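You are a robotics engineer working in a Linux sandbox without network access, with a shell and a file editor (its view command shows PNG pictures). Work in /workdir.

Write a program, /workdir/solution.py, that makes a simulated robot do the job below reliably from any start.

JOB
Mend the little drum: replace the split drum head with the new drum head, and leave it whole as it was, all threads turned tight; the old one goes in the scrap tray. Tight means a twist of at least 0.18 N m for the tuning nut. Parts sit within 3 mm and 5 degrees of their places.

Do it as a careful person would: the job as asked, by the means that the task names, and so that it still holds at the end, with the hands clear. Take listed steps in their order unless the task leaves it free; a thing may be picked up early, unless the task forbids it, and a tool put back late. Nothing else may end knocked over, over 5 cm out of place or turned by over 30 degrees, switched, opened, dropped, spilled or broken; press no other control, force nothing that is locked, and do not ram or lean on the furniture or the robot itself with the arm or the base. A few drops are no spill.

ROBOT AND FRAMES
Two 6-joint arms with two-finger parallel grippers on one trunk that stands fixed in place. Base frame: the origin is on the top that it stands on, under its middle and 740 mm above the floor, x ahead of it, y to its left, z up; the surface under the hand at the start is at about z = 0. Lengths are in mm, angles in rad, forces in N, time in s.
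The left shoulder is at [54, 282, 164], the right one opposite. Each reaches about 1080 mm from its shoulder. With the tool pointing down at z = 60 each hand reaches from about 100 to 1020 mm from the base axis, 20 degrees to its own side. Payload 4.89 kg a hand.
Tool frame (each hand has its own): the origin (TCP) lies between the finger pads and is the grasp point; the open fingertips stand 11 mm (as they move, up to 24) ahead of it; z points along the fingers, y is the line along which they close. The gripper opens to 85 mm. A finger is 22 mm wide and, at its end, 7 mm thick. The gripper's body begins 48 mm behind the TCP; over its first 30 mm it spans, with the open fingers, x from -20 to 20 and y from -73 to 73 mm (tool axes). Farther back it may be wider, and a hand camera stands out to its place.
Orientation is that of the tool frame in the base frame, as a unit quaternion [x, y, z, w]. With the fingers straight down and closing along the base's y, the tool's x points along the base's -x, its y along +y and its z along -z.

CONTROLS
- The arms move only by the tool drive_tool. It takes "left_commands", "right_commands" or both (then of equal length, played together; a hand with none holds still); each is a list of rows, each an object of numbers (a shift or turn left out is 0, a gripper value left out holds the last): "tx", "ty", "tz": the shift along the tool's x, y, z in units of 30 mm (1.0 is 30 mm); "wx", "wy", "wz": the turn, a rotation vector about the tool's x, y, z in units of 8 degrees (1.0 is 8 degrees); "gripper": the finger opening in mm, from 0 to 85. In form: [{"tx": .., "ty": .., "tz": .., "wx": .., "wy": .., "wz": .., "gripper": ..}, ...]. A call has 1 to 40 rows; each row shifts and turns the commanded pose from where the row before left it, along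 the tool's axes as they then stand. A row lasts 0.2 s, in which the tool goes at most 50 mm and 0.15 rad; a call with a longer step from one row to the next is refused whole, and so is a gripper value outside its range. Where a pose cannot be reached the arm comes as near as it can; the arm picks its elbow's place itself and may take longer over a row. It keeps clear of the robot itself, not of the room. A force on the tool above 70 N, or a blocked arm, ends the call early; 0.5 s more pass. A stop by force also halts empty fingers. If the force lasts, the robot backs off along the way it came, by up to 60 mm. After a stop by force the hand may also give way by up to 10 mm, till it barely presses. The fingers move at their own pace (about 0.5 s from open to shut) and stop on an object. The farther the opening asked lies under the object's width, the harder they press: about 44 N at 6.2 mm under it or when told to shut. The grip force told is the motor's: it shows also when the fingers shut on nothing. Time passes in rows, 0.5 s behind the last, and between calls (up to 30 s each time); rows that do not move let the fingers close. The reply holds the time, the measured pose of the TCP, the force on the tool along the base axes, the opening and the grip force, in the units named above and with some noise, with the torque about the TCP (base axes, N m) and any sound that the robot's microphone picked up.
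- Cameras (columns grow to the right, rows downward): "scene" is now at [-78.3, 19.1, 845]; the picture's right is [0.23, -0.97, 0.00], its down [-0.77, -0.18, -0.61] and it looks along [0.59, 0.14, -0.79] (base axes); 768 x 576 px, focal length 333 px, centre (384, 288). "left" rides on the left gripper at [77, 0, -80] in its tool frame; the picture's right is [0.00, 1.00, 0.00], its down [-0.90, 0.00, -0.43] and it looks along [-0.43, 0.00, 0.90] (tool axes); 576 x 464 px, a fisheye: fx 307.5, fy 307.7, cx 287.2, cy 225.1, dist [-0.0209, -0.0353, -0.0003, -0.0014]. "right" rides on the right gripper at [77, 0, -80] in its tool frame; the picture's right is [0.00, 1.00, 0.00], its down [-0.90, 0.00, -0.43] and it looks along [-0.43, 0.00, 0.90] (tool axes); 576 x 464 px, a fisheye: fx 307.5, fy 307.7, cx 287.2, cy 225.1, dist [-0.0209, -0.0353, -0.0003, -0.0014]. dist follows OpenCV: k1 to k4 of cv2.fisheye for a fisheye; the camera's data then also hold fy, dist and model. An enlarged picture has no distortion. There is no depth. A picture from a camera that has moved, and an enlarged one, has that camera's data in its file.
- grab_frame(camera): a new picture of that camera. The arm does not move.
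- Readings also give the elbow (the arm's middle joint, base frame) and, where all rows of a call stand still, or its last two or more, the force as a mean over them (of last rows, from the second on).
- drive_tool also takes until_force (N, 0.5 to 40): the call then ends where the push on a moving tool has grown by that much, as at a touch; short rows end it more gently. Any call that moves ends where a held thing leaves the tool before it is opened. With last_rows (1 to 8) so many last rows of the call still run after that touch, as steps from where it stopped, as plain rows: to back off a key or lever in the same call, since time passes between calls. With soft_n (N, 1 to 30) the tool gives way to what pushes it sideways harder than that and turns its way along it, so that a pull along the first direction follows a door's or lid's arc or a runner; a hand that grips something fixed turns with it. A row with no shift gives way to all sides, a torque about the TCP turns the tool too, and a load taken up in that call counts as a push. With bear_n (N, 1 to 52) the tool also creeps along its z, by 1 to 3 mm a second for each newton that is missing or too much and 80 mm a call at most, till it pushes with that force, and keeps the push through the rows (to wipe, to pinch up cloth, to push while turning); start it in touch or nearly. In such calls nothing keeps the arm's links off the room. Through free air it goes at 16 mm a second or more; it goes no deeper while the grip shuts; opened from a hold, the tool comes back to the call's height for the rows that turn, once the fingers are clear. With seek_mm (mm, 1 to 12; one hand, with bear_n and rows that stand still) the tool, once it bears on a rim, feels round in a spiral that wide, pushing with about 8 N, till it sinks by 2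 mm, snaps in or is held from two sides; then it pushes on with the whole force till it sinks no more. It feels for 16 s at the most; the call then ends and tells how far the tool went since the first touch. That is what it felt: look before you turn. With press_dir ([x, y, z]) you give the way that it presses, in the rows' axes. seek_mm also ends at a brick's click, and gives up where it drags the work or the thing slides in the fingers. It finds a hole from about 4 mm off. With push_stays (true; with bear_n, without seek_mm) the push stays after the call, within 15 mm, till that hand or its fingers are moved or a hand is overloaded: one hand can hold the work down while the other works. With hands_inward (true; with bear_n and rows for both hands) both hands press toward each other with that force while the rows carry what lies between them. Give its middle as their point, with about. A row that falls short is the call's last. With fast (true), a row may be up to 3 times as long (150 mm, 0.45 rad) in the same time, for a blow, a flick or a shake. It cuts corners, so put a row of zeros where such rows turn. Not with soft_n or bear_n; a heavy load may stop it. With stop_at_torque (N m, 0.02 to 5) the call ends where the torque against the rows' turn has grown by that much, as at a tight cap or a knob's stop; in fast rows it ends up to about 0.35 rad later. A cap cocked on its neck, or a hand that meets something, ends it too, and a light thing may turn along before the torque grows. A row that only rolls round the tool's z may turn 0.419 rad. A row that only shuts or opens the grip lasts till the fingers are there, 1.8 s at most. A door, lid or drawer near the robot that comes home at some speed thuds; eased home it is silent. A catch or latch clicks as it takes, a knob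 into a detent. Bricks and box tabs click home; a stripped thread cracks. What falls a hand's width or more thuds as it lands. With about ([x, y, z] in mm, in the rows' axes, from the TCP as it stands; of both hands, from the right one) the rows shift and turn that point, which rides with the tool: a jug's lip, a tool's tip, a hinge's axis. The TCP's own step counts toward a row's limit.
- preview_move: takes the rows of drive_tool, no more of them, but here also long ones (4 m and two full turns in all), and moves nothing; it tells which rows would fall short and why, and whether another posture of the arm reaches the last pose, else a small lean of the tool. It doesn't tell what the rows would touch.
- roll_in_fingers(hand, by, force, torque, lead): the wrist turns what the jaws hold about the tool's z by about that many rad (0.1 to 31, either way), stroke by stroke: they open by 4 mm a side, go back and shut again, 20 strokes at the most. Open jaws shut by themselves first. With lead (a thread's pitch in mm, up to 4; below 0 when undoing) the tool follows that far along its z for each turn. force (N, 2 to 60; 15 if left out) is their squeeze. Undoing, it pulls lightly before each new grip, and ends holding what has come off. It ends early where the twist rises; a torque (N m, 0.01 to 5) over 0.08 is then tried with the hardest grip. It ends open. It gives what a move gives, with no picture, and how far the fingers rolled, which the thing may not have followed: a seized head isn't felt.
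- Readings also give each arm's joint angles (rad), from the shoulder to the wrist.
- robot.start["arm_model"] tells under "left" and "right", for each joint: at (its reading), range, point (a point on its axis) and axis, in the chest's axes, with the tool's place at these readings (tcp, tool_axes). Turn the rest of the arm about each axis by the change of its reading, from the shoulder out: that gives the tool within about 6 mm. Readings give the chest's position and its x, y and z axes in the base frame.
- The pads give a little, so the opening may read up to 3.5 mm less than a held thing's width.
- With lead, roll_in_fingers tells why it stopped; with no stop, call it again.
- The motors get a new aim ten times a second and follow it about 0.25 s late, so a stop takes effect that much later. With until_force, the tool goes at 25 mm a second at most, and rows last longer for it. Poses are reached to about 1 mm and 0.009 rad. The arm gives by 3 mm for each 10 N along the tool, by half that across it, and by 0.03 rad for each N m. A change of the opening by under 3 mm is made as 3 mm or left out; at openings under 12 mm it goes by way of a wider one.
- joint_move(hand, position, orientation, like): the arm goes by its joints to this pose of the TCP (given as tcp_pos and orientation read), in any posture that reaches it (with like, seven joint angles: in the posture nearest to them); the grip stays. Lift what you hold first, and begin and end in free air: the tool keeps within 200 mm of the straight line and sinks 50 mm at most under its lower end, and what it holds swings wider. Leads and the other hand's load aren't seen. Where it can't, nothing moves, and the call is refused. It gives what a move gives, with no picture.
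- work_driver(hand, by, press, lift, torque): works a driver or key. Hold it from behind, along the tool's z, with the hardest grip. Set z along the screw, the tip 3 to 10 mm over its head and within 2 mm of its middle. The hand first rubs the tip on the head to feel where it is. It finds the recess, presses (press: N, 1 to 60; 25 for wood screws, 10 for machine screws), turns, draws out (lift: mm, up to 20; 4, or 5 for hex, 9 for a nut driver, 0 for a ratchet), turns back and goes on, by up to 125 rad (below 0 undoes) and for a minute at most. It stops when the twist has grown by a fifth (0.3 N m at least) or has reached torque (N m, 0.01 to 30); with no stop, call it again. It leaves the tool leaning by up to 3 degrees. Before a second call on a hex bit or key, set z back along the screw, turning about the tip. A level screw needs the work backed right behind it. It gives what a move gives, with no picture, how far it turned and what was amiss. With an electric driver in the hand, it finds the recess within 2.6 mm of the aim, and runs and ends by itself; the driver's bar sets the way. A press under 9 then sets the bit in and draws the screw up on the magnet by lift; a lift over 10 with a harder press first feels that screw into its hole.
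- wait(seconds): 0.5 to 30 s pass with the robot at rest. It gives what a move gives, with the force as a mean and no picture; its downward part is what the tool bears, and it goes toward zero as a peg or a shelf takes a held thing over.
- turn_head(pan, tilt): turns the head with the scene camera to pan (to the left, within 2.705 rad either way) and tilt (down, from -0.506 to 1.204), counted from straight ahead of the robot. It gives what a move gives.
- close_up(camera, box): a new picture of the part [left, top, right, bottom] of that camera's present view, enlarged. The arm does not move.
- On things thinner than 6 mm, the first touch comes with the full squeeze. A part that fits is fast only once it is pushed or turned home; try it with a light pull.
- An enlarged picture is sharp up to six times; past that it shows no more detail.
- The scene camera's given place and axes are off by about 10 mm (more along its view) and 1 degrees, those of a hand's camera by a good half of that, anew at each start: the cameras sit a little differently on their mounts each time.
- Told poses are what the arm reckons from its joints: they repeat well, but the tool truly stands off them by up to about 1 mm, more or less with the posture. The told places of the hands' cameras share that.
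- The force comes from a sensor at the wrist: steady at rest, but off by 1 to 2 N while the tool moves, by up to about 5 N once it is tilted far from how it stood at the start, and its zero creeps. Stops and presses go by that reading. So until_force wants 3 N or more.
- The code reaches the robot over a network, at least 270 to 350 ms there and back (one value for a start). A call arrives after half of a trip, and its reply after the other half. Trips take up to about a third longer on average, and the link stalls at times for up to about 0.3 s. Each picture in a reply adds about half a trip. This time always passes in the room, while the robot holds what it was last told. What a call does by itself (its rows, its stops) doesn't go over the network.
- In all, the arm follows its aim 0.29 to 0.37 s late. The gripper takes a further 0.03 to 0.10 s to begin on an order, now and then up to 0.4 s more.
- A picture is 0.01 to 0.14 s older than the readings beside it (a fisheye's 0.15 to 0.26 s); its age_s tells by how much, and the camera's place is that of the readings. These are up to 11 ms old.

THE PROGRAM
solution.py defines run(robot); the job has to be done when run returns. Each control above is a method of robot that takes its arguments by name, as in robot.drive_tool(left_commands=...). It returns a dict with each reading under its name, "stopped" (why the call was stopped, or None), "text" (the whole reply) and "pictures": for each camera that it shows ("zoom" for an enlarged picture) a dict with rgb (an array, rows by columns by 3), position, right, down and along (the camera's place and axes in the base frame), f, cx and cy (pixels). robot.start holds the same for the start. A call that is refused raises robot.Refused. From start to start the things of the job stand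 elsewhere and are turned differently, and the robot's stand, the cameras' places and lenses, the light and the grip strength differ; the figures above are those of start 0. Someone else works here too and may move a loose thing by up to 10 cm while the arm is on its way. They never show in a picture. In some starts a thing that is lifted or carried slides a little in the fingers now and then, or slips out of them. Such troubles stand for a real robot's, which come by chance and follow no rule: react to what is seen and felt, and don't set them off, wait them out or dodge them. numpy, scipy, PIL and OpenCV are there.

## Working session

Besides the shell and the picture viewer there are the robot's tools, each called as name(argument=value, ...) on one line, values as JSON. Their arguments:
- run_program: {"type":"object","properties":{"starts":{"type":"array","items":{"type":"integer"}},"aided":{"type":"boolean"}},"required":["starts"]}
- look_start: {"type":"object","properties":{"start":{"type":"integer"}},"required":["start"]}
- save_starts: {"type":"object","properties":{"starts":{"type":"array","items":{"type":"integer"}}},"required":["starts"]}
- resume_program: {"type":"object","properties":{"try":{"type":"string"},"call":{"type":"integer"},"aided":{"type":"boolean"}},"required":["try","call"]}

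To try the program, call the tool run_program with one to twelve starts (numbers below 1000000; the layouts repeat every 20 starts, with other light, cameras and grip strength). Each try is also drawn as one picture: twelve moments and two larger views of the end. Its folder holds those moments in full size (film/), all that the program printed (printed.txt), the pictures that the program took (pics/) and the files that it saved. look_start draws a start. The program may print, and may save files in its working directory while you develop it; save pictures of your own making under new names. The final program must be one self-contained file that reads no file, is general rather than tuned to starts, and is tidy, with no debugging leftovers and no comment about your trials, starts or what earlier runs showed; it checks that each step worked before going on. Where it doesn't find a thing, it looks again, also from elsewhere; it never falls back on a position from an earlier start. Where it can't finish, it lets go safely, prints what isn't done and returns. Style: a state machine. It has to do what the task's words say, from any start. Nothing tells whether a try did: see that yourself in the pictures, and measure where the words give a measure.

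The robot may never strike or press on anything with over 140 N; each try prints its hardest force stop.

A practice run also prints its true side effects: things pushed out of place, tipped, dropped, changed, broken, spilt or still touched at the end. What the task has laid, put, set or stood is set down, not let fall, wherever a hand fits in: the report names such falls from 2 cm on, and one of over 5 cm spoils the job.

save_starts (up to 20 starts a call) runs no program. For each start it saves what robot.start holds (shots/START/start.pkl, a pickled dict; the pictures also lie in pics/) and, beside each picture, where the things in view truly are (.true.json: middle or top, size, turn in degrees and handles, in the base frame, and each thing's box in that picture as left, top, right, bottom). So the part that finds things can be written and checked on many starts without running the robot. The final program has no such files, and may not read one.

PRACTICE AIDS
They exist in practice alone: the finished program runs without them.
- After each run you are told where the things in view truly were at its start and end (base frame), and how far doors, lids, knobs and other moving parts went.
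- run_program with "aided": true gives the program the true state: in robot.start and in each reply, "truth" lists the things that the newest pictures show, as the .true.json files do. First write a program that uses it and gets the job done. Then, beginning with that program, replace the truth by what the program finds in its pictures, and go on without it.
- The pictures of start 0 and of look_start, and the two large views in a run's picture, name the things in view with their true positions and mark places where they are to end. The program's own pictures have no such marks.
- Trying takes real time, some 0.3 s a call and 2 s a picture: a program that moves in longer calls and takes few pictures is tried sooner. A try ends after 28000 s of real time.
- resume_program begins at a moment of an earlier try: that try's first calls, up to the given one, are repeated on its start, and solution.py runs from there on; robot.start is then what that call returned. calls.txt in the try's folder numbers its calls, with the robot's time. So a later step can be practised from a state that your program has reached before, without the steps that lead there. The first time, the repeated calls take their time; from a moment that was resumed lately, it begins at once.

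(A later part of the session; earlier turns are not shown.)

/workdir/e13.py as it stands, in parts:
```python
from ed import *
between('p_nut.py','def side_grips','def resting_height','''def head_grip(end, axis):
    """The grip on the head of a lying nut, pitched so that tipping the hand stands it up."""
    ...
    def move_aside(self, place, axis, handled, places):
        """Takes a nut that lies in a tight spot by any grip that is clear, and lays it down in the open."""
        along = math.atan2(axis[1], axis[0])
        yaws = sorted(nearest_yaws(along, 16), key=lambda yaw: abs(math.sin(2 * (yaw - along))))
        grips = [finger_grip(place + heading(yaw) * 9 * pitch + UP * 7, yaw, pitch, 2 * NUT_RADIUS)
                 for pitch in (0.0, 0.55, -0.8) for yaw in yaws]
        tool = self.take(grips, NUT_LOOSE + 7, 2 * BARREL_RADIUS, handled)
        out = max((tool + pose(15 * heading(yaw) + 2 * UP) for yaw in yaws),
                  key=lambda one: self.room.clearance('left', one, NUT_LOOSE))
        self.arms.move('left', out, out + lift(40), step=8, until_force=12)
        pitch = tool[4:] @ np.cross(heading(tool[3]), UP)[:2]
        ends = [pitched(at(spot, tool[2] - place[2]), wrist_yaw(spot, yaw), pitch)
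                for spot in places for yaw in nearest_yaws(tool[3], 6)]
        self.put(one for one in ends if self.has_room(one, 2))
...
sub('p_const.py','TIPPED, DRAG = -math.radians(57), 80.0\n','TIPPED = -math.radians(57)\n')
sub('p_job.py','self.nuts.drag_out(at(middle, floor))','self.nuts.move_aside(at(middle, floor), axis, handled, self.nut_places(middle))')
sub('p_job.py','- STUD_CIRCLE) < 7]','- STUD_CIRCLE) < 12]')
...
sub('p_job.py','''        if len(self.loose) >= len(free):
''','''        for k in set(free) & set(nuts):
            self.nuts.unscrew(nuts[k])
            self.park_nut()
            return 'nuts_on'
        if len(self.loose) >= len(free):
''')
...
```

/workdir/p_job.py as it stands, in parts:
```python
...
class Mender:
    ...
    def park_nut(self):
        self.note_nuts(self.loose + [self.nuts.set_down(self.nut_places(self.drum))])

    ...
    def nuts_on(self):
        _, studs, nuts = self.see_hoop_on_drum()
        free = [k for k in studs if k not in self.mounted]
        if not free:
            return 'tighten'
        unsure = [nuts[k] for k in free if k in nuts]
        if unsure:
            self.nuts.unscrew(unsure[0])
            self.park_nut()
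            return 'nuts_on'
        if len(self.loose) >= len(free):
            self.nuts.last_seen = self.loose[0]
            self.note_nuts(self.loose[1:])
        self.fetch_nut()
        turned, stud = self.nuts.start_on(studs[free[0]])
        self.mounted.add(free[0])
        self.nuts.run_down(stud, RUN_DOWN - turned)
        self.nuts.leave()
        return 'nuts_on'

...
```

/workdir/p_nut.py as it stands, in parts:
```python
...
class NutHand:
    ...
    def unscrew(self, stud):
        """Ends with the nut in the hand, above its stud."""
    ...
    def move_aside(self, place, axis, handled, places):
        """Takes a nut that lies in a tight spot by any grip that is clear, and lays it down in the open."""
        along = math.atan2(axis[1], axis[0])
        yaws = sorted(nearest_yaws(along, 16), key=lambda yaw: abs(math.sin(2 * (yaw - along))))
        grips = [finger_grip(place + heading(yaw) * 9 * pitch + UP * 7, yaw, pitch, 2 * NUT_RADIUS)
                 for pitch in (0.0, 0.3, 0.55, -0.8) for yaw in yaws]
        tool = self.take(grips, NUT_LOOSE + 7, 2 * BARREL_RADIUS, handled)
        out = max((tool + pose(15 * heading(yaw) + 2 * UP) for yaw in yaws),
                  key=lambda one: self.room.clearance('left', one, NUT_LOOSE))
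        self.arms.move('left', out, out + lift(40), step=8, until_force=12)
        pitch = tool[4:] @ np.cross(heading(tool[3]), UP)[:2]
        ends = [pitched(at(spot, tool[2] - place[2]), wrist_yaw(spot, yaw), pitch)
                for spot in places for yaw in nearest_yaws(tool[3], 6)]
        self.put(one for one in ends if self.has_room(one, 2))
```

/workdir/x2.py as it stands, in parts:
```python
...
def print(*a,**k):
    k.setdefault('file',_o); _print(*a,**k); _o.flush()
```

```bash
cd /workdir && cat p_ring.py; cat build.py; cat x4.py; cat st.py; cat lq.sh
```

```text
# ---------------------------------------------------------------- carrying a ring between both hands

class Cradle:
    """Two hands that face each other across a ring, each with its open fingers as a V against the ring's wall.

    A station is where the ring is: the middle of its underside, and the direction in which the left hand stands."""

    def __init__(self, ring, lean):
        self.ring, self.lean = ring, lean
        self.opening = 20.0 if lean else 40.0
        slant, upright = abs(math.sin(lean)), math.cos(lean)
        higher = max(ring.reach, ring.floor + (self.opening + FINGER_THICKNESS) * slant)
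        self.lowest = higher - (self.opening + FINGER_THICKNESS) * slant
        self.overlap = ring.wall - max(higher, 0)
        self.contact = ring.wall - self.overlap / 2
        self.back = fingertip(self.opening) - (self.contact - higher + self.opening / 2 * slant) / upright
        aside = (self.opening - self.overlap * slant) / 2 / upright
        self.touch = math.sqrt(ring.radius ** 2 - aside ** 2) + FINGER_HALF_WIDTH

    def poses(self, station, gap):
        """Both hands' poses with this gap between the fingers and the ring."""
        out = heading(station[3])
        middle = station[:3] + UP * self.contact + turn(out * self.lean) @ UP * self.back
        return {'left': pose(middle + out * (self.touch + gap), station[3] - math.pi, out * self.lean),
                'right': pose(middle - out * (self.touch + gap), station[3], out * self.lean)}

    def ways(self, coming, going=()):
        """The poses of coming by these stations, closing on the ring, and going by those."""
        halves = [station for pair in zip(going, going[1:]) for station in (sum(pair) / 2, pair[1])]
        return [self.poses(station, 8) for station in coming] + [self.poses(station, -4) for station in coming[-1:] + halves]

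    def clearance(self, room, station, handled):
        return min(room.clearance(hand, tool, self.opening, [handled]) for hand, tool in self.poses(station, 8).items())

    def passes_things(self, room, stations, handled):
        circle = self.ring.span * np.array([heading(k * math.pi / 12) for k in range(24)])
        return all(self.clearance(room, step, handled) > 2 and room.gap(step[:3] + circle, [handled]).min() > 6
                   for step in steps_along(stations))

    def passes_shoulders(self, stations):
        for step in steps_along(stations):
            lines = np.vstack([shoulder_line(hand, tool) for hand, tool in self.poses(step, 0).items()])
            side = max(np.linalg.norm(lines - step[:2], axis=1).min() - self.ring.span, 0)
            if math.hypot(side, SHOULDER_HEIGHT - step[2] - HEAD_HEIGHT) < SHOULDER_RADIUS:
                return False
        return True

    def exits(self, room, source, handled):
        """Clear ways up from a station: straight, or first sideways and low, out from under a shoulder."""
        if self.passes_shoulders([source, aloft(source)]):
            yield [aloft(source)]
            return
        away = source[:2] - min(ARM_BASES.values(), key=lambda base: np.linalg.norm(source[:2] - base))
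        raised = source + (0, 0, LIFT_OFF, 0)
        for reach, aside in itertools.product((50, 80, 110), (0.0, 0.5, -0.5)):
            out = raised + np.append(reach * heading(math.atan2(away[1], away[0]) + aside), 0)
            if self.passes_shoulders([raised, out, aloft(out)]) and self.passes_things(room, [raised, out], handled):
                yield [out, aloft(out)]


def aloft(station):
    return np.array([station[0], station[1], CARRY_LEVEL, station[3]])


def detours(station):
    """Ways down to a station: straight, or by the middle of the table."""
    return [aloft(station), station], [aloft([*WORK_AREA, 0, station[3]]), aloft(station), station]


def steps_along(stations):
    """Short steps along the straight ways from each of these stations to the next."""
    steps = []
    for first, last in zip(stations, stations[1:]):
        count = math.ceil(max(np.linalg.norm((last - first)[:3]) / 22, abs(last[3] - first[3]) / 0.1, 1))
        steps += list(np.linspace(first, last, count + 1)[1:])
    return steps


class Carrier:
    """Lifts a ring with both hands and sets it down elsewhere."""

    def __init__(self, arms, room):
        self.arms, self.room = arms, room
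        self.cradle = self.station = None
        self.gap, self.holding = 0.0, False
        self.unloaded, self.offsets = {}, {}
        self.trail, self.balked = [], []

    def plan(self, ring, pairs, handled, least=0.0):
        """The most upright cradle that both arms can bring from their rests to a source and on to its target.

        `handled` names what the fingers may touch at either. Gives the cradle with the stations to come by and those
        to go by; the source ends the first, the target the second."""
        pairs = list(pairs)
        for lean in LEANS:
            cradle, comings = Cradle(ring, lean), {}
            for source, target in pairs if cradle.overlap > 3.5 else ():
                if (min(map(cradle.clearance, [self.room] * 2, (source, target), handled)) < least
                        or any(lean == tried and np.linalg.norm((source - station) * (1, 1, 1, 100)) < 12
                               for tried, station in self.balked)):
                    continue
                if tuple(source) not in comings:
                    coming = next((way for way in detours(source) if self.arms.reaches(cradle.ways(way))), None)
                    comings[tuple(source)] = coming, list(cradle.exits(self.room, source, handled[0]))[:2] if coming else []
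                coming, exits = comings[tuple(source)]
                for going in (out + on for out in exits for on in detours(target)):
                    if (cradle.passes_shoulders(going) and cradle.passes_things(self.room, going[:-1], handled[0])
                            and self.arms.reaches(cradle.ways(coming, going))):
                        return cradle, coming, going
        self.balked = []
        raise Setback(f'the hands find no way to carry the {ring.name}')

    def balk(self, reason):
        """The setback for a way that the arms could not follow; it is not planned again."""
        self.balked.append((self.cradle.lean, self.trail[0]))
        return Setback(reason)

    def loads(self):
        """The weaker hand's push on the ring, and the upward force that the ring gives back."""
        out = heading(self.station[3])
        forces = {hand: self.arms.force(hand) - self.unloaded[hand] for hand in HANDS}
        return min(forces['left'] @ out, -forces['right'] @ out), sum(forces.values())[2]

    def shift(self, station, by=None):
        ways = [self.cradle.poses(step, self.gap) for step in by or steps_along([self.station, station])]
        stopped = self.arms.follow(ways, afresh=False)
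        self.station = station
        if stopped:
            self.station = station - np.append(sum(self.arms.aims[hand] - self.arms.pose(hand) for hand in HANDS)[:3] / 2, 0)
            raise self.balk('the hands were stopped: ' + stopped)
        if self.loads()[0] < 2.0:
            raise self.balk('the hands feel nothing between them')

    def tend(self):
        """Keeps up the squeeze, and puts the hands back to how they stood to the ring when they took it."""
        nominal = self.cradle.poses(self.station, 0)
        for hand in HANDS:
            self.arms.aims[hand][:3] += (self.arms.pose(hand) - nominal[hand])[:3] - self.offsets[hand]
        self.gap -= np.clip((SQUEEZE - self.loads()[0]) / 5.0, -1.0, 1.5)
        self.shift(self.station)

    def convey(self, stations):
        """Carries the ring by these stations, in legs short enough for the hands to stay in step."""
        for station in stations:
            first = self.station
            count = math.ceil(np.linalg.norm((station - first)[:3]) / 160)
            for k in range(1, count + 1):
                self.shift(first + (station - first) * k / count)
                self.tend()
            self.trail.append(station)

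    def take(self, cradle, coming):
        source = coming[-1]
        self.cradle, self.station, self.trail = cradle, source, [source]
        over = cradle.poses(source + (0, 0, 34, 0), 8)
        if self.arms.follow([cradle.poses(station, 8) for station in coming[:-1]] + [over], grip=cradle.opening):
            raise self.balk('the hands were stopped on their way')
        if self.arms.settle(over, 1.0) > 4:
            raise self.balk('the hands do not get to the ring')
        if self.arms.follow([cradle.poses(source, 8)], step=5, until_force=6):
            raise Setback('the hands met something beside the ring')
        self.arms.settle(cradle.poses(source, 8), 0.8)
        self.unloaded = {hand: self.arms.force(hand) for hand in HANDS}
        self.gap = -2.0
        self.arms.follow([cradle.poses(source, self.gap)], step=2.5)
        while self.loads()[0] < SQUEEZE - 3:
            self.gap -= 1.5
            if self.gap < -8:
                raise Setback('the hands found no ring between them')
            self.arms.follow([cradle.poses(source, self.gap)], afresh=False)
        self.holding = True
        nominal = cradle.poses(source, 0)
        self.offsets = {hand: (self.arms.pose(hand) - nominal[hand])[:3] for hand in HANDS}
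        off_middle = heading(source[3]) * (sum(self.offsets.values()) @ heading(source[3])) / 2
        self.offsets = {hand: offset - off_middle for hand, offset in self.offsets.items()}
        for height in (4, 12, LIFT_OFF):
            self.shift(source + (0, 0, height, 0))
            if self.loads()[1] < -12:
                raise Setback('the ring does not come free')

    def rub(self, radius):
        """Slides the ring once round a small circle while it bears on a rim, so that it drops over it."""
        middle, count = self.station, 14 + 4 * round(radius)
        circle = [middle + np.append(radius * heading(2 * math.pi * k / count), 0.006 * (-1) ** k) for k in range(count + 1)]
        self.shift(middle, circle + [middle] * 2)

    def lower(self, target, snug):
        """Lowers the ring step by step till it rests. A snug one has to go over something, and is rubbed onto it."""
        target = target + (0, 0, 0 if snug else max(-self.cradle.lowest, 0), 0)
        radii = [1.2, 2.2, 3.2, 1.7, 4.2, 2.7] if snug else []
        self.shift(target + (0, 0, 29, 0))
        self.tend()
        hanging = self.loads()[1]
        for height in range(26, -5, -3):
            self.shift(target + (0, 0, height, 0))
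            while self.loads()[1] - hanging > 5:
                if height < (3 if radii else 8):
                    return
                if not radii:
                    raise Setback('the ring does not go down to its place')
                self.rub(radii.pop(0))
        raise Setback('the ring finds nothing to rest on')

    def release(self):
        self.holding = False
        self.arms.follow([self.cradle.poses(self.station + (0, 0, 2, 0), 4)], step=2.5, afresh=False)
        self.arms.follow([self.cradle.poses(self.station + (0, 0, 30, 0), 4)], step=10)
        self.arms.follow([self.cradle.poses(aloft(self.station), 8)])

    def put_back(self):
        """After a setback: returns a ring that is still held to where it came from."""
        if self.holding and self.loads()[0] > 2.0:
            with suppress(Setback):
                source, *passed = self.trail
                self.convey(passed[::-1])
                self.lower(source, True)
        if self.holding:
            self.release()
import sys,os,glob
# build.py final | dev [stop=STATE] [resume=TRY:CALL] [extra=file]
parts='p_cam p_const p_see p_move p_room p_hand p_ring p_nut p_job'.split()
s=''.join(open(p+'.py').read() for p in parts)
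open('vis.py','w').write(s)
o=dict(a.split('=') for a in sys.argv[2:])
if sys.argv[1]=='dev':
    res=None; base=0
    if 'resume' in o:
        t,c=o['resume'].split(':'); res=open(glob.glob(f'runs/{t}*/state_{c}.pkl')[0],'rb').read(); base=int(c)
    s+=f"\nSTOP={o.get('stop')!r}\nMAXSET={o.get('maxset',99)}\nBASE={base}\nRESUME={res!r}\n"+open('devlog.py').read()
    if 'extra' in o: s+='\n'+open(o['extra']).read()
open('solution.py','w').write(s); compile(s,'solution.py','exec')
_un=NutHand.unscrew; _dropped=[]
def _un2(self,stud):
    _un(self,stud)
    if any(np.linalg.norm(stud[:2]-d)<30 for d in _dropped): return
    _dropped.append(stud[:2].copy())
    rng=np.random.default_rng(int(abs(stud[0]*1000+stud[1]*37)))
    c=self.room.things['drum'][0][:2]; out=np.append((stud[:2]-c)/105,0); side=np.cross(UP,out)
    r=rng.choice([-70,-35,-10,4,12,22,40]); t=rng.uniform(-1,1)*rng.choice([3,40])
    p=self.arms.pose('left')+pose(out*r+side*t+UP*rng.choice([0,30]))
    self.arms.move('left',p); self.arms.drive({'left':[{'gripper':40.},{},{},{},{},{},{'gripper':19.},{}]})
    L('DROP',r,round(t),p[:3]); _sb[0]-=1; SB.clear()
    raise Setback('injected drop')
NutHand.unscrew=_un2
SB=Counter()
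def Counter(): return SB
_wrap(NutHand,'move_aside')
import sys,glob,re
# st.py RUN : one line per start
for d in sorted(glob.glob(f'runs/{sys.argv[1]}_*')):
    ls=open(d+'/log.txt').read().split('\n'); out=[]; n=0
    for l in ls:
        m=re.match(r'(\d+) ',l)
        if m: n=int(m.group(1))
        if l.startswith('#####'): s=l.split(); out.append(''.join(w[0] for w in s[1].split('_'))+('f' if s[1].endswith('off') else '')+s[2])
        if l.startswith('!!!!!'): out.append(f'[{n}:{l[14:70]}]')
        if '= tighten' in l: out.append('T'+'/'.join(re.findall(r'-?\d+\.\d+',l.replace('float64',''))))
        if '= plan' in l: out.append('L'+re.search(r'plan \[(-?[\d.]+)',l).group(1))
        if l.startswith('Traceback'): out.append('CRASH')
    print(d.split('_')[-1],' '.join(out),'end',n)
#!/bin/bash
# lq.sh RUN from to [truth names to keep]
python3 lg.py $1 $2 $3 | python3 -c "
import sys,re
keep='${4:-none}'
for l in sys.stdin:
    l=l.rstrip()
    if l.startswith(' ~') or re.match(r'\d+ (close_up|grab_frame)',l):
        t=[x for x in l.split()[1:] if re.match(keep,x)]
        if t: print(' ~',' '.join(t))
    elif 'unreachable' not in l and '= sweep' not in l: print(l.replace('(left hand): ','')[:${5:-135}])
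"
```

```bash
cd /workdir && cat ed.py && cat devlog.py && python3 - <<'E'
import re
from ed import *
s=open('p_job.py').read()
old="""        for k in set(free) & set(nuts):
            self.nuts.unscrew(nuts[k])
            self.park_nut()
            return 'nuts_on'
"""
new="""        unsure = [nuts[k] for k in free if k in nuts]
        if unsure:
            self.nuts.unscrew(unsure[0])
            self.park_nut()
            return 'nuts_on'
"""
assert old in s
open('p_job.py','w').write(s.replace(old,new))
s=open('p_nut.py').read()
assert 'for pitch in (0.0, 0.55, -0.8)' in s
open('p_nut.py','w').write(s.replace('for pitch in (0.0, 0.55, -0.8)','for pitch in (0.0, 0.3, 0.55, -0.8)'))
E
python3 build.py final && python3 - <<'E'
import ast,re
src=open('solution.py').read()
t=ast.parse(src)
names=set()
for n in ast.walk(t):
    if isinstance(n,(ast.FunctionDef,ast.ClassDef)): names.add(n.name)
for n in t.body:
    if isinstance(n,ast.Assign):
        for x in ast.walk(n.targets[0]):
            if isinstance(x,ast.Name): names.add(x.id)
    if isinstance(n,(ast.Import,ast.ImportFrom)):
        for a in n.names: names.add(a.asname or a.name)
for n in sorted(names):
    if len(re.findall(r'\b'+n+r'\b',src))<2: print('unused',n)
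print([ (i+1,len(l)) for i,l in enumerate(src.split('\n')) if len(l)>125])
E
```

```text
def sub(f,a,b,n=1):
    s=open(f).read(); assert s.count(a)>=1,(f,a); open(f,'w').write(s.replace(a,b) if n==0 else s.replace(a,b,n))
def between(f,a,b,new):
    s=open(f).read(); i=s.index(a); j=s.index(b,i+1) if b else len(s); open(f,'w').write(s[:i]+new+s[j:])


# ======== development wrapper
import pickle, os, time, traceback, sys
np.set_printoptions(suppress=True,precision=2,linewidth=200)
_log=open('log.txt','w'); _n=[0]; _seen=[]
def L(*a):
    print(*a,file=_log); _log.flush()
TRUTH=True
def _truth(r,tag,always=False):
    tt=[f"{t['name'][:8]}{[int(v) for v in t['centre']]}y{int(t['yaw'])}t{t['tilt']}".replace(' ','') for t in r.get('truth',[]) if 'centre' in t and any(k in t['name'] for k in('nut','hoop','head'))]
    new=[x for x in tt if x not in _seen]; _seen[:]=(_seen+new)[-12:]
    if new or always: L(tag,' '.join(new))
_do=Arms.do
def _do2(self,control,**kw):
    if _n[0]>1000: L('!!!!! too long'); raise SystemExit
    r=_do(self,control,**kw); _n[0]+=1
    if control in('drive_tool','wait','roll_in_fingers'):
        hs=[h for h in HANDS if h+'_commands' in kw] or ['left']
        st=[f.name for f in traceback.extract_stack()[:-1] if f.name not in('drive','follow','move','work','run','_run_code','_run_module_as_main','<module>','run_path','_run_module_code','wrapped')]
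        if TRUTH and 'truth' in r: _truth(r,'   ~')
        L(f"{_n[0]+BASE} t={r['time_s']} {'>'.join(st[-3:])} n={len(kw.get(hs[0]+'_commands',[]))}",' | '.join(f"{h[0]} {self.pose(h)[:4]} F={r[h+'_contact_force']} M={r[h+'_moment']} w={r[h+'_width']}" for h in hs),(r['stopped'] or '')[:110],[l for l in r['text'].split('\n') if l.startswith(('sound','heard','sank','went'))] or '')
    elif control in('close_up','grab_frame'):
        _truth(r,f'{_n[0]+BASE} {control}',True)
    return r
Arms.do=_do2
_reach=Arms.reaches
def _reach2(self,ways):
    ok=_reach(self,ways); _n[0]+=1
    if not ok: L(_n[0]+BASE,'unreachable',{h:p[:4] for h,p in ways[-1].items()})
    return ok
Arms.reaches=_reach2
def _wrap(cls,name,show=True):
    f=getattr(cls,name)
    def wrapped(self,*a,**k):
        r=f(self,*a,**k)
        short=lambda x:{k:short(v) for k,v in x.items()} if isinstance(x,dict) else [short(y) for y in x] if isinstance(x,(tuple,list)) else '' if isinstance(x,View) else round(x,2) if isinstance(x,float) else x.lean if isinstance(x,Cradle) else x
        L('   =',name,short(r)); return r
    setattr(cls,name,wrapped)
for c,ns in ((Scout,('locate','calibrate')),(Carrier,('plan','loads')),(NutHand,('tighten','start_on','sweep')),(Mender,('find_loose_nut','see_hoop_on_drum','see_tray'))):
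    for n in ns:
        if n!='loads': _wrap(c,n)
def _state(name):
    f=getattr(Mender,name)
    def wrapped(self):
        keep={k:v for k,v in self.__dict__.items() if k not in('arms','scout','nuts','carrier','room')}
        pickle.dump(dict(state=name,keep=keep,things=self.room.things,open_by=self.room.open_by,mount=self.scout.mount,last=self.nuts.last_seen),open(f'state_{_n[0]+BASE}.pkl','wb'))
        L('#####',name,_n[0]+BASE)
        if name==STOP: raise SystemExit
        return f(self)
    setattr(Mender,name,wrapped)
for n in Mender.STEPS: _state(n)
_lg=Mender.let_go; _sb=[0]
def _lg2(self):
    _sb[0]+=1; L('!!!!! setback',sys.exc_info()[1])
    if _sb[0]>=MAXSET: raise SystemExit
    return _lg(self)
Mender.let_go=_lg2
def run(robot):
    m=Mender(robot); state='survey'; m.scrapped=True if RESUME else False
    if RESUME:
        d=pickle.loads(RESUME); m.__dict__.update(d['keep']); m.room.things=d['things']; m.room.open_by=d['open_by']; m.scout.mount=d['mount']; state=d['state']; m.mounted=set(m.mounted); m.nuts.last_seen=d.get('last',m.nuts.last_seen)
    try: m.work(state)
    except SystemExit: pass
    except Exception: L(traceback.format_exc()); print('CRASH',traceback.format_exc().splitlines()[-1])
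unused run
[(385, 126), (653, 128), (1267, 126), (1288, 131), (1431, 126)]
```

```bash
cd /workdir && python3 build.py dev
```

```text
(no output)
```

run_program(starts=[40,42,43,47,49,51,52,54,55,57,59,41], aided=true)

```text
start 40: the program ran to its end; ended at 1195 s after 610 calls; force stops 0; side effects: none; picture: runs/030_start40/film.png
truly, at the start (base frame, mm): drum shell middle [397.0, 55.0, 58.0], turned -74.0 degrees; new drum head middle [251.0, 324.0, 37.0], turned 164.0 degrees; drum hoop middle [398.0, 56.0, 106.0], turned -74.0 degrees; tuning nut middle [486.0, 81.0, 113.0], turned -74.0 degrees; tuning nut middle [310.0, 125.0, 113.0], turned -74.0 degrees; tuning nut middle [359.0, -50.0, 113.0], turned -74.0 degrees; split drum head middle [385.0, 52.0, 95.0], turned -74.0 degrees; scrap top [400.0, -230.0, 4.0], turned -90.0 degrees; drum leaflet middle [657.0, 150.0, 133.0], turned -95.0 degrees; scrap tray middle [400.0, -230.0, 15.0], turned -90.0 degrees; stock box middle [760.0, 450.0, 28.0], turned -89.0 degrees
truly, at the end (base frame, mm): drum shell middle [397.0, 56.0, 58.0], turned -72.0 degrees; new drum head middle [385.0, 51.0, 95.0], turned -156.0 degrees; drum hoop middle [398.0, 55.0, 106.0], turned -72.0 degrees; tuning nut middle [485.0, 84.0, 113.0], turned 150.0 degrees; tuning nut middle [307.0, 122.0, 113.0], turned 160.0 degrees; tuning nut middle [363.0, -51.0, 113.0], turned -166.0 degrees; split drum head middle [402.0, -231.0, 11.0], turned -135.0 degrees; scrap top [400.0, -230.0, 4.0], turned -90.0 degrees; round block middle [251.0, 324.0, 21.0], turned 163.0 degrees; drum leaflet middle [657.0, 150.0, 133.0], turned -95.0 degrees
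Setback while putting the split head in the scrap tray: the left hand has no way to where it is needed.
The drum has its new head, its nuts are tight, and the split head is in the scrap tray.

start 42: the program ran to its end; ended at 1158 s after 579 calls; force stops 0; side effects: none; picture: runs/030_start42/film.png
truly, at the start (base frame, mm): drum shell middle [410.0, 26.0, 58.0], turned -111.0 degrees; new drum head middle [384.0, 277.0, 37.0], turned 169.0 degrees; drum hoop middle [411.0, 25.0, 106.0], turned -111.0 degrees; tuning nut middle [496.0, -8.0, 113.0], turned -111.0 degrees; tuning nut middle [383.0, 134.0, 113.0], turned -111.0 degrees; tuning nut middle [316.0, -35.0, 113.0], turned -111.0 degrees; split drum head middle [398.0, 30.0, 95.0], turned -111.0 degrees; scrap top [350.0, -280.0, 4.0], turned -90.0 degrees; drum leaflet middle [665.0, -30.0, 133.0], turned -92.0 degrees; stock box middle [710.0, 400.0, 28.0], turned -89.0 degrees; scrap tray middle [350.0, -280.0, 15.0], turned -90.0 degrees; single sleeve middle [642.0, -497.0, 6.0], turned -89.0 degrees; single sleeve middle [638.0, -502.0, 10.0], turned -89.0 degrees; pencil middle [725.0, 580.0, 3.0], turned -70.0 degrees; single sleeve middle [643.0, -504.0, 2.0], turned -93.0 degrees
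truly, at the end (base frame, mm): drum shell middle [406.0, 30.0, 58.0], turned -112.0 degrees; new drum head middle [395.0, 36.0, 95.0], turned 112.0 degrees; drum hoop middle [407.0, 31.0, 106.0], turned -112.0 degrees; tuning nut middle [492.0, -5.0, 113.0], turned 96.0 degrees; tuning nut middle [381.0, 139.0, 113.0], turned 116.0 degrees; tuning nut middle [311.0, -29.0, 113.0], turned 143.0 degrees; split drum head middle [356.0, -283.0, 11.0], turned -44.0 degrees; scrap top [354.0, -284.0, 4.0], turned -90.0 degrees; round block middle [384.0, 277.0, 21.0], turned 169.0 degrees; single sleeve middle [638.0, -502.0, 10.0], turned -89.0 degrees; single sleeve middle [642.0, -497.0, 6.0], turned -89.0 degrees; single sleeve middle [643.0, -504.0, 2.0], turned -93.0 degrees
Setback while taking the tuning nuts off: a tuning nut is not to be found.
The drum has its new head, its nuts are tight, and the split head is in the scrap tray.

start 43: the program ran to its end; ended at 1170 s after 574 calls; force stops 0; side effects: none; picture: runs/030_start43/film.png
truly, at the start (base frame, mm): drum shell middle [327.0, 164.0, 58.0], turned -57.0 degrees; new drum head middle [306.0, 448.0, 37.0], turned 169.0 degrees; drum hoop middle [328.0, 165.0, 106.0], turned -57.0 degrees; tuning nut middle [405.0, 214.0, 113.0], turned -57.0 degrees; tuning nut middle [223.0, 206.0, 113.0], turned -57.0 degrees; tuning nut middle [321.0, 52.0, 113.0], turned -57.0 degrees; split drum head middle [316.0, 157.0, 95.0], turned -57.0 degrees; scrap top [350.0, -130.0, 4.0], turned -90.0 degrees; drum leaflet middle [634.0, 145.0, 133.0], turned -104.0 degrees; scrap tray middle [350.0, -130.0, 15.0], turned -90.0 degrees; single sleeve middle [638.0, -352.0, 10.0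], turned -89.0 degrees; single sleeve middle [643.0, -347.0, 6.0], turned -89.0 degrees; stock box middle [710.0, 550.0, 28.0], turned -89.0 degrees; single sleeve middle [643.0, -354.0, 2.0], turned -93.0 degrees
truly, at the end (base frame, mm): drum shell middle [327.0, 163.0, 58.0], turned -62.0 degrees; new drum head middle [316.0, 156.0, 95.0], turned -175.0 degrees; drum hoop middle [327.0, 162.0, 106.0], turned -62.0 degrees; tuning nut middle [409.0, 205.0, 113.0], turned 163.0 degrees; tuning nut middle [227.0, 213.0, 113.0], turned 157.0 degrees; tuning nut middle [311.0, 52.0, 113.0], turned -163.0 degrees; split drum head middle [352.0, -131.0, 11.0], turned -75.0 degrees; scrap top [350.0, -130.0, 4.0], turned -90.0 degrees; round block middle [306.0, 448.0, 21.0], turned 169.0 degrees; drum leaflet middle [634.0, 145.0, 133.0], turned -104.0 degrees
The drum has its new head, its nuts are tight, and the split head is in the scrap tray.

start 47: the program ran to its end; ended at 1170 s after 586 calls; force stops 0; side effects: none; picture: runs/030_start47/film.png
truly, at the start (base frame, mm): drum shell middle [218.0, 57.0, 58.0], turned -114.0 degrees; new drum head middle [432.0, 346.0, 37.0], turned 174.0 degrees; drum hoop middle [219.0, 57.0, 106.0], turned -114.0 degrees; tuning nut middle [303.0, 19.0, 113.0], turned -114.0 degrees; tuning nut middle [196.0, 167.0, 113.0], turned -114.0 degrees; tuning nut middle [122.0, 1.0, 113.0], turned -114.0 degrees; split drum head middle [207.0, 62.0, 95.0], turned -114.0 degrees; scrap top [400.0, -230.0, 4.0], turned -90.0 degrees; scrap tray middle [400.0, -230.0, 15.0], turned -90.0 degrees; drum leaflet middle [678.0, 118.0, 133.0], turned -96.0 degrees; single sleeve middle [688.0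, -452.0, 10.0], turned -89.0 degrees; single sleeve middle [693.0, -447.0, 6.0], turned -89.0 degrees; stock box middle [760.0, 450.0, 28.0], turned -89.0 degrees; single sleeve middle [693.0, -454.0, 2.0], turned -93.0 degrees
truly, at the end (base frame, mm): drum shell middle [218.0, 66.0, 58.0], turned -109.0 degrees; new drum head middle [207.0, 71.0, 95.0], turned 155.0 degrees; drum hoop middle [219.0, 67.0, 106.0], turned -109.0 degrees; tuning nut middle [305.0, 36.0, 113.0], turned 134.0 degrees; tuning nut middle [186.0, 174.0, 113.0], turned 69.0 degrees; tuning nut middle [127.0, 2.0, 113.0], turned 127.0 degrees; split drum head middle [401.0, -229.0, 11.0], turned -135.0 degrees; scrap top [401.0, -229.0, 4.0], turned -90.0 degrees; round block middle [432.0, 346.0, 21.0], turned 174.0 degrees; drum leaflet middle [678.0, 118.0, 133.0], turned -96.0 degrees
The drum has its new head, its nuts are tight, and the split head is in the scrap tray.

start 49: the program ran to its end; ended at 1153 s after 582 calls; force stops 0; side effects: none; picture: runs/030_start49/film.png
truly, at the start (base frame, mm): drum shell middle [493.0, 84.0, 58.0], turned -95.0 degrees; new drum head middle [409.0, 329.0, 37.0], turned -167.0 degrees; drum hoop middle [494.0, 84.0, 106.0], turned -95.0 degrees; tuning nut middle [585.0, 75.0, 113.0], turned -95.0 degrees; tuning nut middle [436.0, 180.0, 113.0], turned -95.0 degrees; tuning nut middle [420.0, -1.0, 113.0], turned -95.0 degrees; split drum head middle [480.0, 85.0, 95.0], turned -95.0 degrees; scrap top [400.0, -230.0, 4.0], turned -90.0 degrees; drum leaflet middle [723.0, 10.0, 133.0], turned -89.0 degrees; scrap tray middle [400.0, -230.0, 15.0], turned -90.0 degrees; single sleeve middle [688.0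, -452.0, 10.0], turned -89.0 degrees; single sleeve middle [693.0, -447.0, 6.0], turned -89.0 degrees; single sleeve middle [693.0, -454.0, 2.0], turned -93.0 degrees
truly, at the end (base frame, mm): drum shell middle [491.0, 83.0, 58.0], turned -100.0 degrees; new drum head middle [479.0, 85.0, 95.0], turned -166.0 degrees; drum hoop middle [492.0, 83.0, 106.0], turned -100.0 degrees; tuning nut middle [582.0, 66.0, 113.0], turned 122.0 degrees; tuning nut middle [443.0, 183.0, 113.0], turned 124.0 degrees; tuning nut middle [411.0, 4.0, 113.0], turned 150.0 degrees; split drum head middle [400.0, -230.0, 11.0], turned -135.0 degrees; scrap top [400.0, -230.0, 4.0], turned -90.0 degrees; round block middle [409.0, 329.0, 21.0], turned -167.0 degrees
Setback while taking the tuning nuts off: a tuning nut is not to be found.
Setback while checking the finished drum: the hoop or a nut is not in its place.
Setback while checking the finished drum: the hoop or a nut is not in its place.
Setback while checking the finished drum: the hoop or a nut is not in its place.
The drum has its new head, its nuts are tight, and the split head is in the scrap tray.

start 51: the program ran to its end; ended at 1087 s after 575 calls; force stops 0; side effects: none; picture: runs/030_start51/film.png
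truly, at the start (base frame, mm): drum shell middle [184.0, 60.0, 58.0], turned -102.0 degrees; new drum head middle [323.0, 338.0, 37.0], turned -173.0 degrees; drum hoop middle [185.0, 60.0, 106.0], turned -102.0 degrees; tuning nut middle [275.0, 41.0, 113.0], turned -102.0 degrees; tuning nut middle [139.0, 162.0, 113.0], turned -102.0 degrees; tuning nut middle [102.0, -16.0, 113.0], turned -102.0 degrees; split drum head middle [172.0, 63.0, 95.0], turned -102.0 degrees; scrap top [400.0, -230.0, 4.0], turned -90.0 degrees; scrap tray middle [400.0, -230.0, 15.0], turned -90.0 degrees; drum leaflet middle [674.0, 125.0, 133.0], turned -99.0 degrees; stock box middle [760.0, 450.0, 28.0], turned -89.0 degrees; single sleeve middle [688.0, -452.0, 10.0], turned -89.0 degrees; single sleeve middle [693.0, -447.0, 6.0], turned -89.0 degrees
truly, at the end (base frame, mm): drum shell middle [182.0, 59.0, 58.0], turned -99.0 degrees; new drum head middle [170.0, 61.0, 95.0], turned -170.0 degrees; drum hoop middle [183.0, 59.0, 106.0], turned -99.0 degrees; tuning nut middle [273.0, 45.0, 113.0], turned 135.0 degrees; tuning nut middle [132.0, 159.0, 113.0], turned 148.0 degrees; tuning nut middle [103.0, -21.0, 113.0], turned 168.0 degrees; split drum head middle [400.0, -230.0, 11.0], turned -135.0 degrees; scrap top [400.0, -231.0, 4.0], turned -90.0 degrees; round block middle [323.0, 338.0, 21.0], turned -173.0 degrees; drum leaflet middle [674.0, 125.0, 133.0], turned -99.0 degrees
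The drum has its new head, its nuts are tight, and the split head is in the scrap tray.

start 52: the program ran to its end; ended at 346 s after 185 calls; force stops 0; side effects: none; picture: runs/030_start52/film.png
truly, at the start (base frame, mm): drum shell middle [370.0, 71.0, 58.0], turned -104.0 degrees; new drum head middle [290.0, 328.0, 37.0], turned -174.0 degrees; drum hoop middle [371.0, 71.0, 106.0], turned -104.0 degrees; tuning nut middle [459.0, 49.0, 113.0], turned -104.0 degrees; tuning nut middle [328.0, 175.0, 113.0], turned -104.0 degrees; tuning nut middle [285.0, -2.0, 113.0], turned -104.0 degrees; split drum head middle [357.0, 74.0, 95.0], turned -104.0 degrees; scrap top [400.0, -230.0, 4.0], turned -90.0 degrees; drum leaflet middle [672.0, 81.0, 133.0], turned -83.0 degrees; scrap tray middle [400.0, -230.0, 15.0], turned -90.0 degrees; stock box middle [760.0, 450.0, 28.0], turned -89.0 degrees
truly, at the end (base frame, mm): drum shell middle [370.0, 71.0, 58.0], turned -105.0 degrees; new drum head middle [290.0, 328.0, 37.0], turned -173.0 degrees; drum hoop middle [371.0, 71.0, 106.0], turned -105.0 degrees; tuning nut middle [358.0, 640.0, 14.0], turned 68.0 degrees; tuning nut middle [493.0, 368.0, 10.0], turned -113.0 degrees; tuning nut middle [284.0, 0.0, 113.0], turned -105.0 degrees; split drum head middle [358.0, 74.0, 95.0], turned -105.0 degrees; scrap top [400.0, -230.0, 4.0], turned -90.0 degrees
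Setback while taking the tuning nuts off: the left hand was stopped on its way: stopped in row 7 (left hand): the held thing left the tool; the commanded pose is now the measured one.
Setback while taking the tuning nuts off: the left hand has no way to where it is needed.
Setback while taking the tuning nuts off: the left hand has no way to where it is needed.
Setback while taking the tuning nuts off: the left hand has no way to where it is needed.
Setback while taking the tuning nuts off: the left hand has no way to where it is needed.
Setback while taking the tuning nuts off: the left hand has no way to where it is needed.
Not done: taking the tuning nuts off; taking the hoop off; putting the split head in the scrap tray; putting the new head on; seating the new head; putting the hoop back; seating the hoop; putting the tuning nuts back; tightening the tuning nuts; checking the finished drum.

start 54: the program ran to its end; ended at 1109 s after 554 calls; force stops 0; side effects: none; picture: runs/030_start54/film.png
truly, at the start (base frame, mm): drum shell middle [407.0, 165.0, 58.0], turned -77.0 degrees; new drum head middle [477.0, 410.0, 37.0], turned -176.0 degrees; drum hoop middle [408.0, 165.0, 106.0], turned -77.0 degrees; tuning nut middle [497.0, 186.0, 113.0], turned -77.0 degrees; tuning nut middle [323.0, 238.0, 113.0], turned -77.0 degrees; tuning nut middle [365.0, 61.0, 113.0], turned -77.0 degrees; split drum head middle [395.0, 162.0, 95.0], turned -77.0 degrees; scrap top [400.0, -130.0, 4.0], turned -90.0 degrees; scrap tray middle [400.0, -130.0, 15.0], turned -90.0 degrees; drum leaflet middle [707.0, 138.0, 133.0], turned -90.0 degrees; stock box middle [760.0, 550.0, 28.0], turned -89.0 degrees
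truly, at the end (base frame, mm): drum shell middle [404.0, 166.0, 58.0], turned -77.0 degrees; new drum head middle [392.0, 164.0, 95.0], turned -175.0 degrees; drum hoop middle [405.0, 167.0, 106.0], turned -77.0 degrees; tuning nut middle [495.0, 187.0, 113.0], turned 162.0 degrees; tuning nut middle [321.0, 241.0, 113.0], turned 175.0 degrees; tuning nut middle [361.0, 63.0, 113.0], turned 155.0 degrees; split drum head middle [404.0, -128.0, 11.0], turned -135.0 degrees; scrap top [402.0, -128.0, 4.0], turned -90.0 degrees; round block middle [477.0, 410.0, 21.0], turned -176.0 degrees
The drum has its new head, its nuts are tight, and the split head is in the scrap tray.

start 55: the program ran to its end; ended at 1195 s after 645 calls; force stops 0; side effects: none; picture: runs/030_start55/film.png
truly, at the start (base frame, mm): drum shell middle [363.0, 128.0, 58.0], turned -103.0 degrees; new drum head middle [324.0, 400.0, 37.0], turned -176.0 degrees; drum hoop middle [364.0, 127.0, 106.0], turned -103.0 degrees; tuning nut middle [453.0, 106.0, 113.0], turned -103.0 degrees; tuning nut middle [321.0, 231.0, 113.0], turned -103.0 degrees; tuning nut middle [278.0, 54.0, 113.0], turned -103.0 degrees; split drum head middle [351.0, 131.0, 95.0], turned -103.0 degrees; scrap top [400.0, -180.0, 4.0], turned -90.0 degrees; stock box middle [760.0, 500.0, 28.0], turned -89.0 degrees; drum leaflet middle [672.0, -3.0, 133.0], turned -85.0 degrees; scrap tray middle [400.0, -180.0, 15.0], turned -90.0 degrees
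truly, at the end (base frame, mm): drum shell middle [361.0, 131.0, 58.0], turned -102.0 degrees; new drum head middle [349.0, 134.0, 95.0], turned 149.0 degrees; drum hoop middle [363.0, 131.0, 106.0], turned -102.0 degrees; tuning nut middle [452.0, 112.0, 113.0], turned 150.0 degrees; tuning nut middle [316.0, 233.0, 113.0], turned 136.0 degrees; tuning nut middle [279.0, 55.0, 113.0], turned -15.0 degrees; split drum head middle [402.0, -181.0, 11.0], turned -135.0 degrees; scrap top [400.0, -180.0, 4.0], turned -90.0 degrees; round block middle [324.0, 400.0, 21.0], turned -176.0 degrees
Setback while taking the tuning nuts off: the left hand was stopped on its way: stopped in row 6 (left hand): the held thing left the tool; the commanded pose is now the measured one.
Setback while putting the tuning nuts back: the left hand was stopped on its way: stopped in row 6 (left hand): the held thing left the tool; the commanded pose is now the measured one.
The drum has its new head, its nuts are tight, and the split head is in the scrap tray.

start 57: the program ran to its end; ended at 1215 s after 654 calls; force stops 0; side effects: none; picture: runs/030_start57/film.png
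truly, at the start (base frame, mm): drum shell middle [397.0, 101.0, 58.0], turned -112.0 degrees; new drum head middle [419.0, 391.0, 37.0], turned 148.0 degrees; drum hoop middle [398.0, 101.0, 106.0], turned -112.0 degrees; tuning nut middle [483.0, 66.0, 113.0], turned -112.0 degrees; tuning nut middle [371.0, 210.0, 113.0], turned -112.0 degrees; tuning nut middle [303.0, 41.0, 113.0], turned -112.0 degrees; split drum head middle [386.0, 106.0, 95.0], turned -112.0 degrees; scrap top [350.0, -180.0, 4.0], turned -90.0 degrees; drum leaflet middle [660.0, -1.0, 133.0], turned -94.0 degrees; scrap tray middle [350.0, -180.0, 15.0], turned -90.0 degrees; stock box middle [710.0, 500.0, 28.0], turned -89.0 degrees
truly, at the end (base frame, mm): drum shell middle [395.0, 100.0, 58.0], turned -113.0 degrees; new drum head middle [383.0, 104.0, 95.0], turned 113.0 degrees; drum hoop middle [395.0, 99.0, 106.0], turned -113.0 degrees; tuning nut middle [480.0, 63.0, 113.0], turned 102.0 degrees; tuning nut middle [371.0, 209.0, 113.0], turned -141.0 degrees; tuning nut middle [300.0, 41.0, 113.0], turned 54.0 degrees; split drum head middle [351.0, -181.0, 11.0], turned -44.0 degrees; scrap top [352.0, -181.0, 4.0], turned -90.0 degrees; round block middle [419.0, 391.0, 21.0], turned 148.0 degrees; single sleeve middle [638.0, -401.0, 10.0], turned -89.0 degrees; single sleeve middle [643.0, -397.0, 6.0], turned -89.0 degrees
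Setback while putting the tuning nuts back: the fingers closed on no nut.
Setback while putting the tuning nuts back: the left hand was stopped on its way: stopped in row 13 (left hand): the held thing left the tool; the commanded pose is now the measured one.
The drum has its new head, its nuts are tight, and the split head is in the scrap tray.

start 59: the program ran to its end; ended at 1267 s after 647 calls; force stops 0; side effects: none; picture: runs/030_start59/film.png
truly, at the start (base frame, mm): drum shell middle [242.0, 138.0, 58.0], turned -72.0 degrees; new drum head middle [259.0, 397.0, 37.0], turned 159.0 degrees; drum hoop middle [243.0, 138.0, 106.0], turned -72.0 degrees; tuning nut middle [330.0, 167.0, 113.0], turned -72.0 degrees; tuning nut middle [152.0, 204.0, 113.0], turned -72.0 degrees; tuning nut middle [209.0, 31.0, 113.0], turned -72.0 degrees; split drum head middle [230.0, 134.0, 95.0], turned -72.0 degrees; scrap top [350.0, -130.0, 4.0], turned -90.0 degrees; drum leaflet middle [629.0, 105.0, 133.0], turned -95.0 degrees; scrap tray middle [350.0, -130.0, 15.0], turned -90.0 degrees; stock box middle [710.0, 550.0, 28.0], turned -89.0 degrees
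truly, at the end (base frame, mm): drum shell middle [238.0, 140.0, 58.0], turned -68.0 degrees; new drum head middle [226.0, 135.0, 95.0], turned 169.0 degrees; drum hoop middle [239.0, 140.0, 106.0], turned -68.0 degrees; tuning nut middle [324.0, 175.0, 113.0], turned 156.0 degrees; tuning nut middle [143.0, 199.0, 113.0], turned 158.0 degrees; tuning nut middle [213.0, 31.0, 113.0], turned -173.0 degrees; split drum head middle [351.0, -131.0, 11.0], turned -136.0 degrees; scrap top [350.0, -130.0, 4.0], turned -90.0 degrees; round block middle [259.0, 397.0, 21.0], turned 159.0 degrees; drum leaflet middle [629.0, 105.0, 133.0], turned -95.0 degrees
Setback while taking the tuning nuts off: a tuning nut is not to be found.
Setback while putting the tuning nuts back: the left hand was stopped on its way: stopped in row 5 (left hand): the held thing left the tool; the commanded pose is now the measured one.
The drum has its new head, its nuts are tight, and the split head is in the scrap tray.

start 41: the program ran to its end; ended at 1303 s after 694 calls; force stops 0; side effects: none; picture: runs/030_start41/film.png
truly, at the start (base frame, mm): drum shell middle [276.0, 50.0, 58.0], turned -112.0 degrees; new drum head middle [318.0, 354.0, 37.0], turned 152.0 degrees; drum hoop middle [276.0, 50.0, 106.0], turned -112.0 degrees; tuning nut middle [362.0, 16.0, 113.0], turned -112.0 degrees; tuning nut middle [248.0, 159.0, 113.0], turned -112.0 degrees; tuning nut middle [182.0, -10.0, 113.0], turned -112.0 degrees; split drum head middle [264.0, 55.0, 95.0], turned -112.0 degrees; scrap top [400.0, -230.0, 4.0], turned -90.0 degrees; drum leaflet middle [688.0, -20.0, 133.0], turned -83.0 degrees; scrap tray middle [400.0, -230.0, 15.0], turned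 -90.0 degrees; stock box middle [760.0, 450.0, 28.0], turned -89.0 degrees; single sleeve middle [688.0, -452.0, 10.0], turned -89.0 degrees; single sleeve middle [693.0, -447.0, 6.0], turned -89.0 degrees; single sleeve middle [693.0, -454.0, 2.0], turned -93.0 degrees; round block middle [318.0, 354.0, 21.0], turned 152.0 degrees
truly, at the end (base frame, mm): drum shell middle [274.0, 52.0, 58.0], turned -119.0 degrees; new drum head middle [263.0, 58.0, 95.0], turned 122.0 degrees; drum hoop middle [275.0, 51.0, 106.0], turned -119.0 degrees; tuning nut middle [355.0, 7.0, 113.0], turned 88.0 degrees; tuning nut middle [261.0, 163.0, 113.0], turned -29.0 degrees; tuning nut middle [173.0, 4.0, 113.0], turned 129.0 degrees; split drum head middle [400.0, -230.0, 11.0], turned -134.0 degrees; scrap top [400.0, -230.0, 4.0], turned -90.0 degrees; round block middle [318.0, 354.0, 21.0], turned 152.0 degrees
Setback while taking the tuning nuts off: the left hand was stopped on its way: stopped in row 4 (left hand): the held thing left the tool; the commanded pose is now the measured one.
Setback while putting the tuning nuts back: the fingers closed on no nut.
The drum has its new head, its nuts are tight, and the split head is in the scrap tray.
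```

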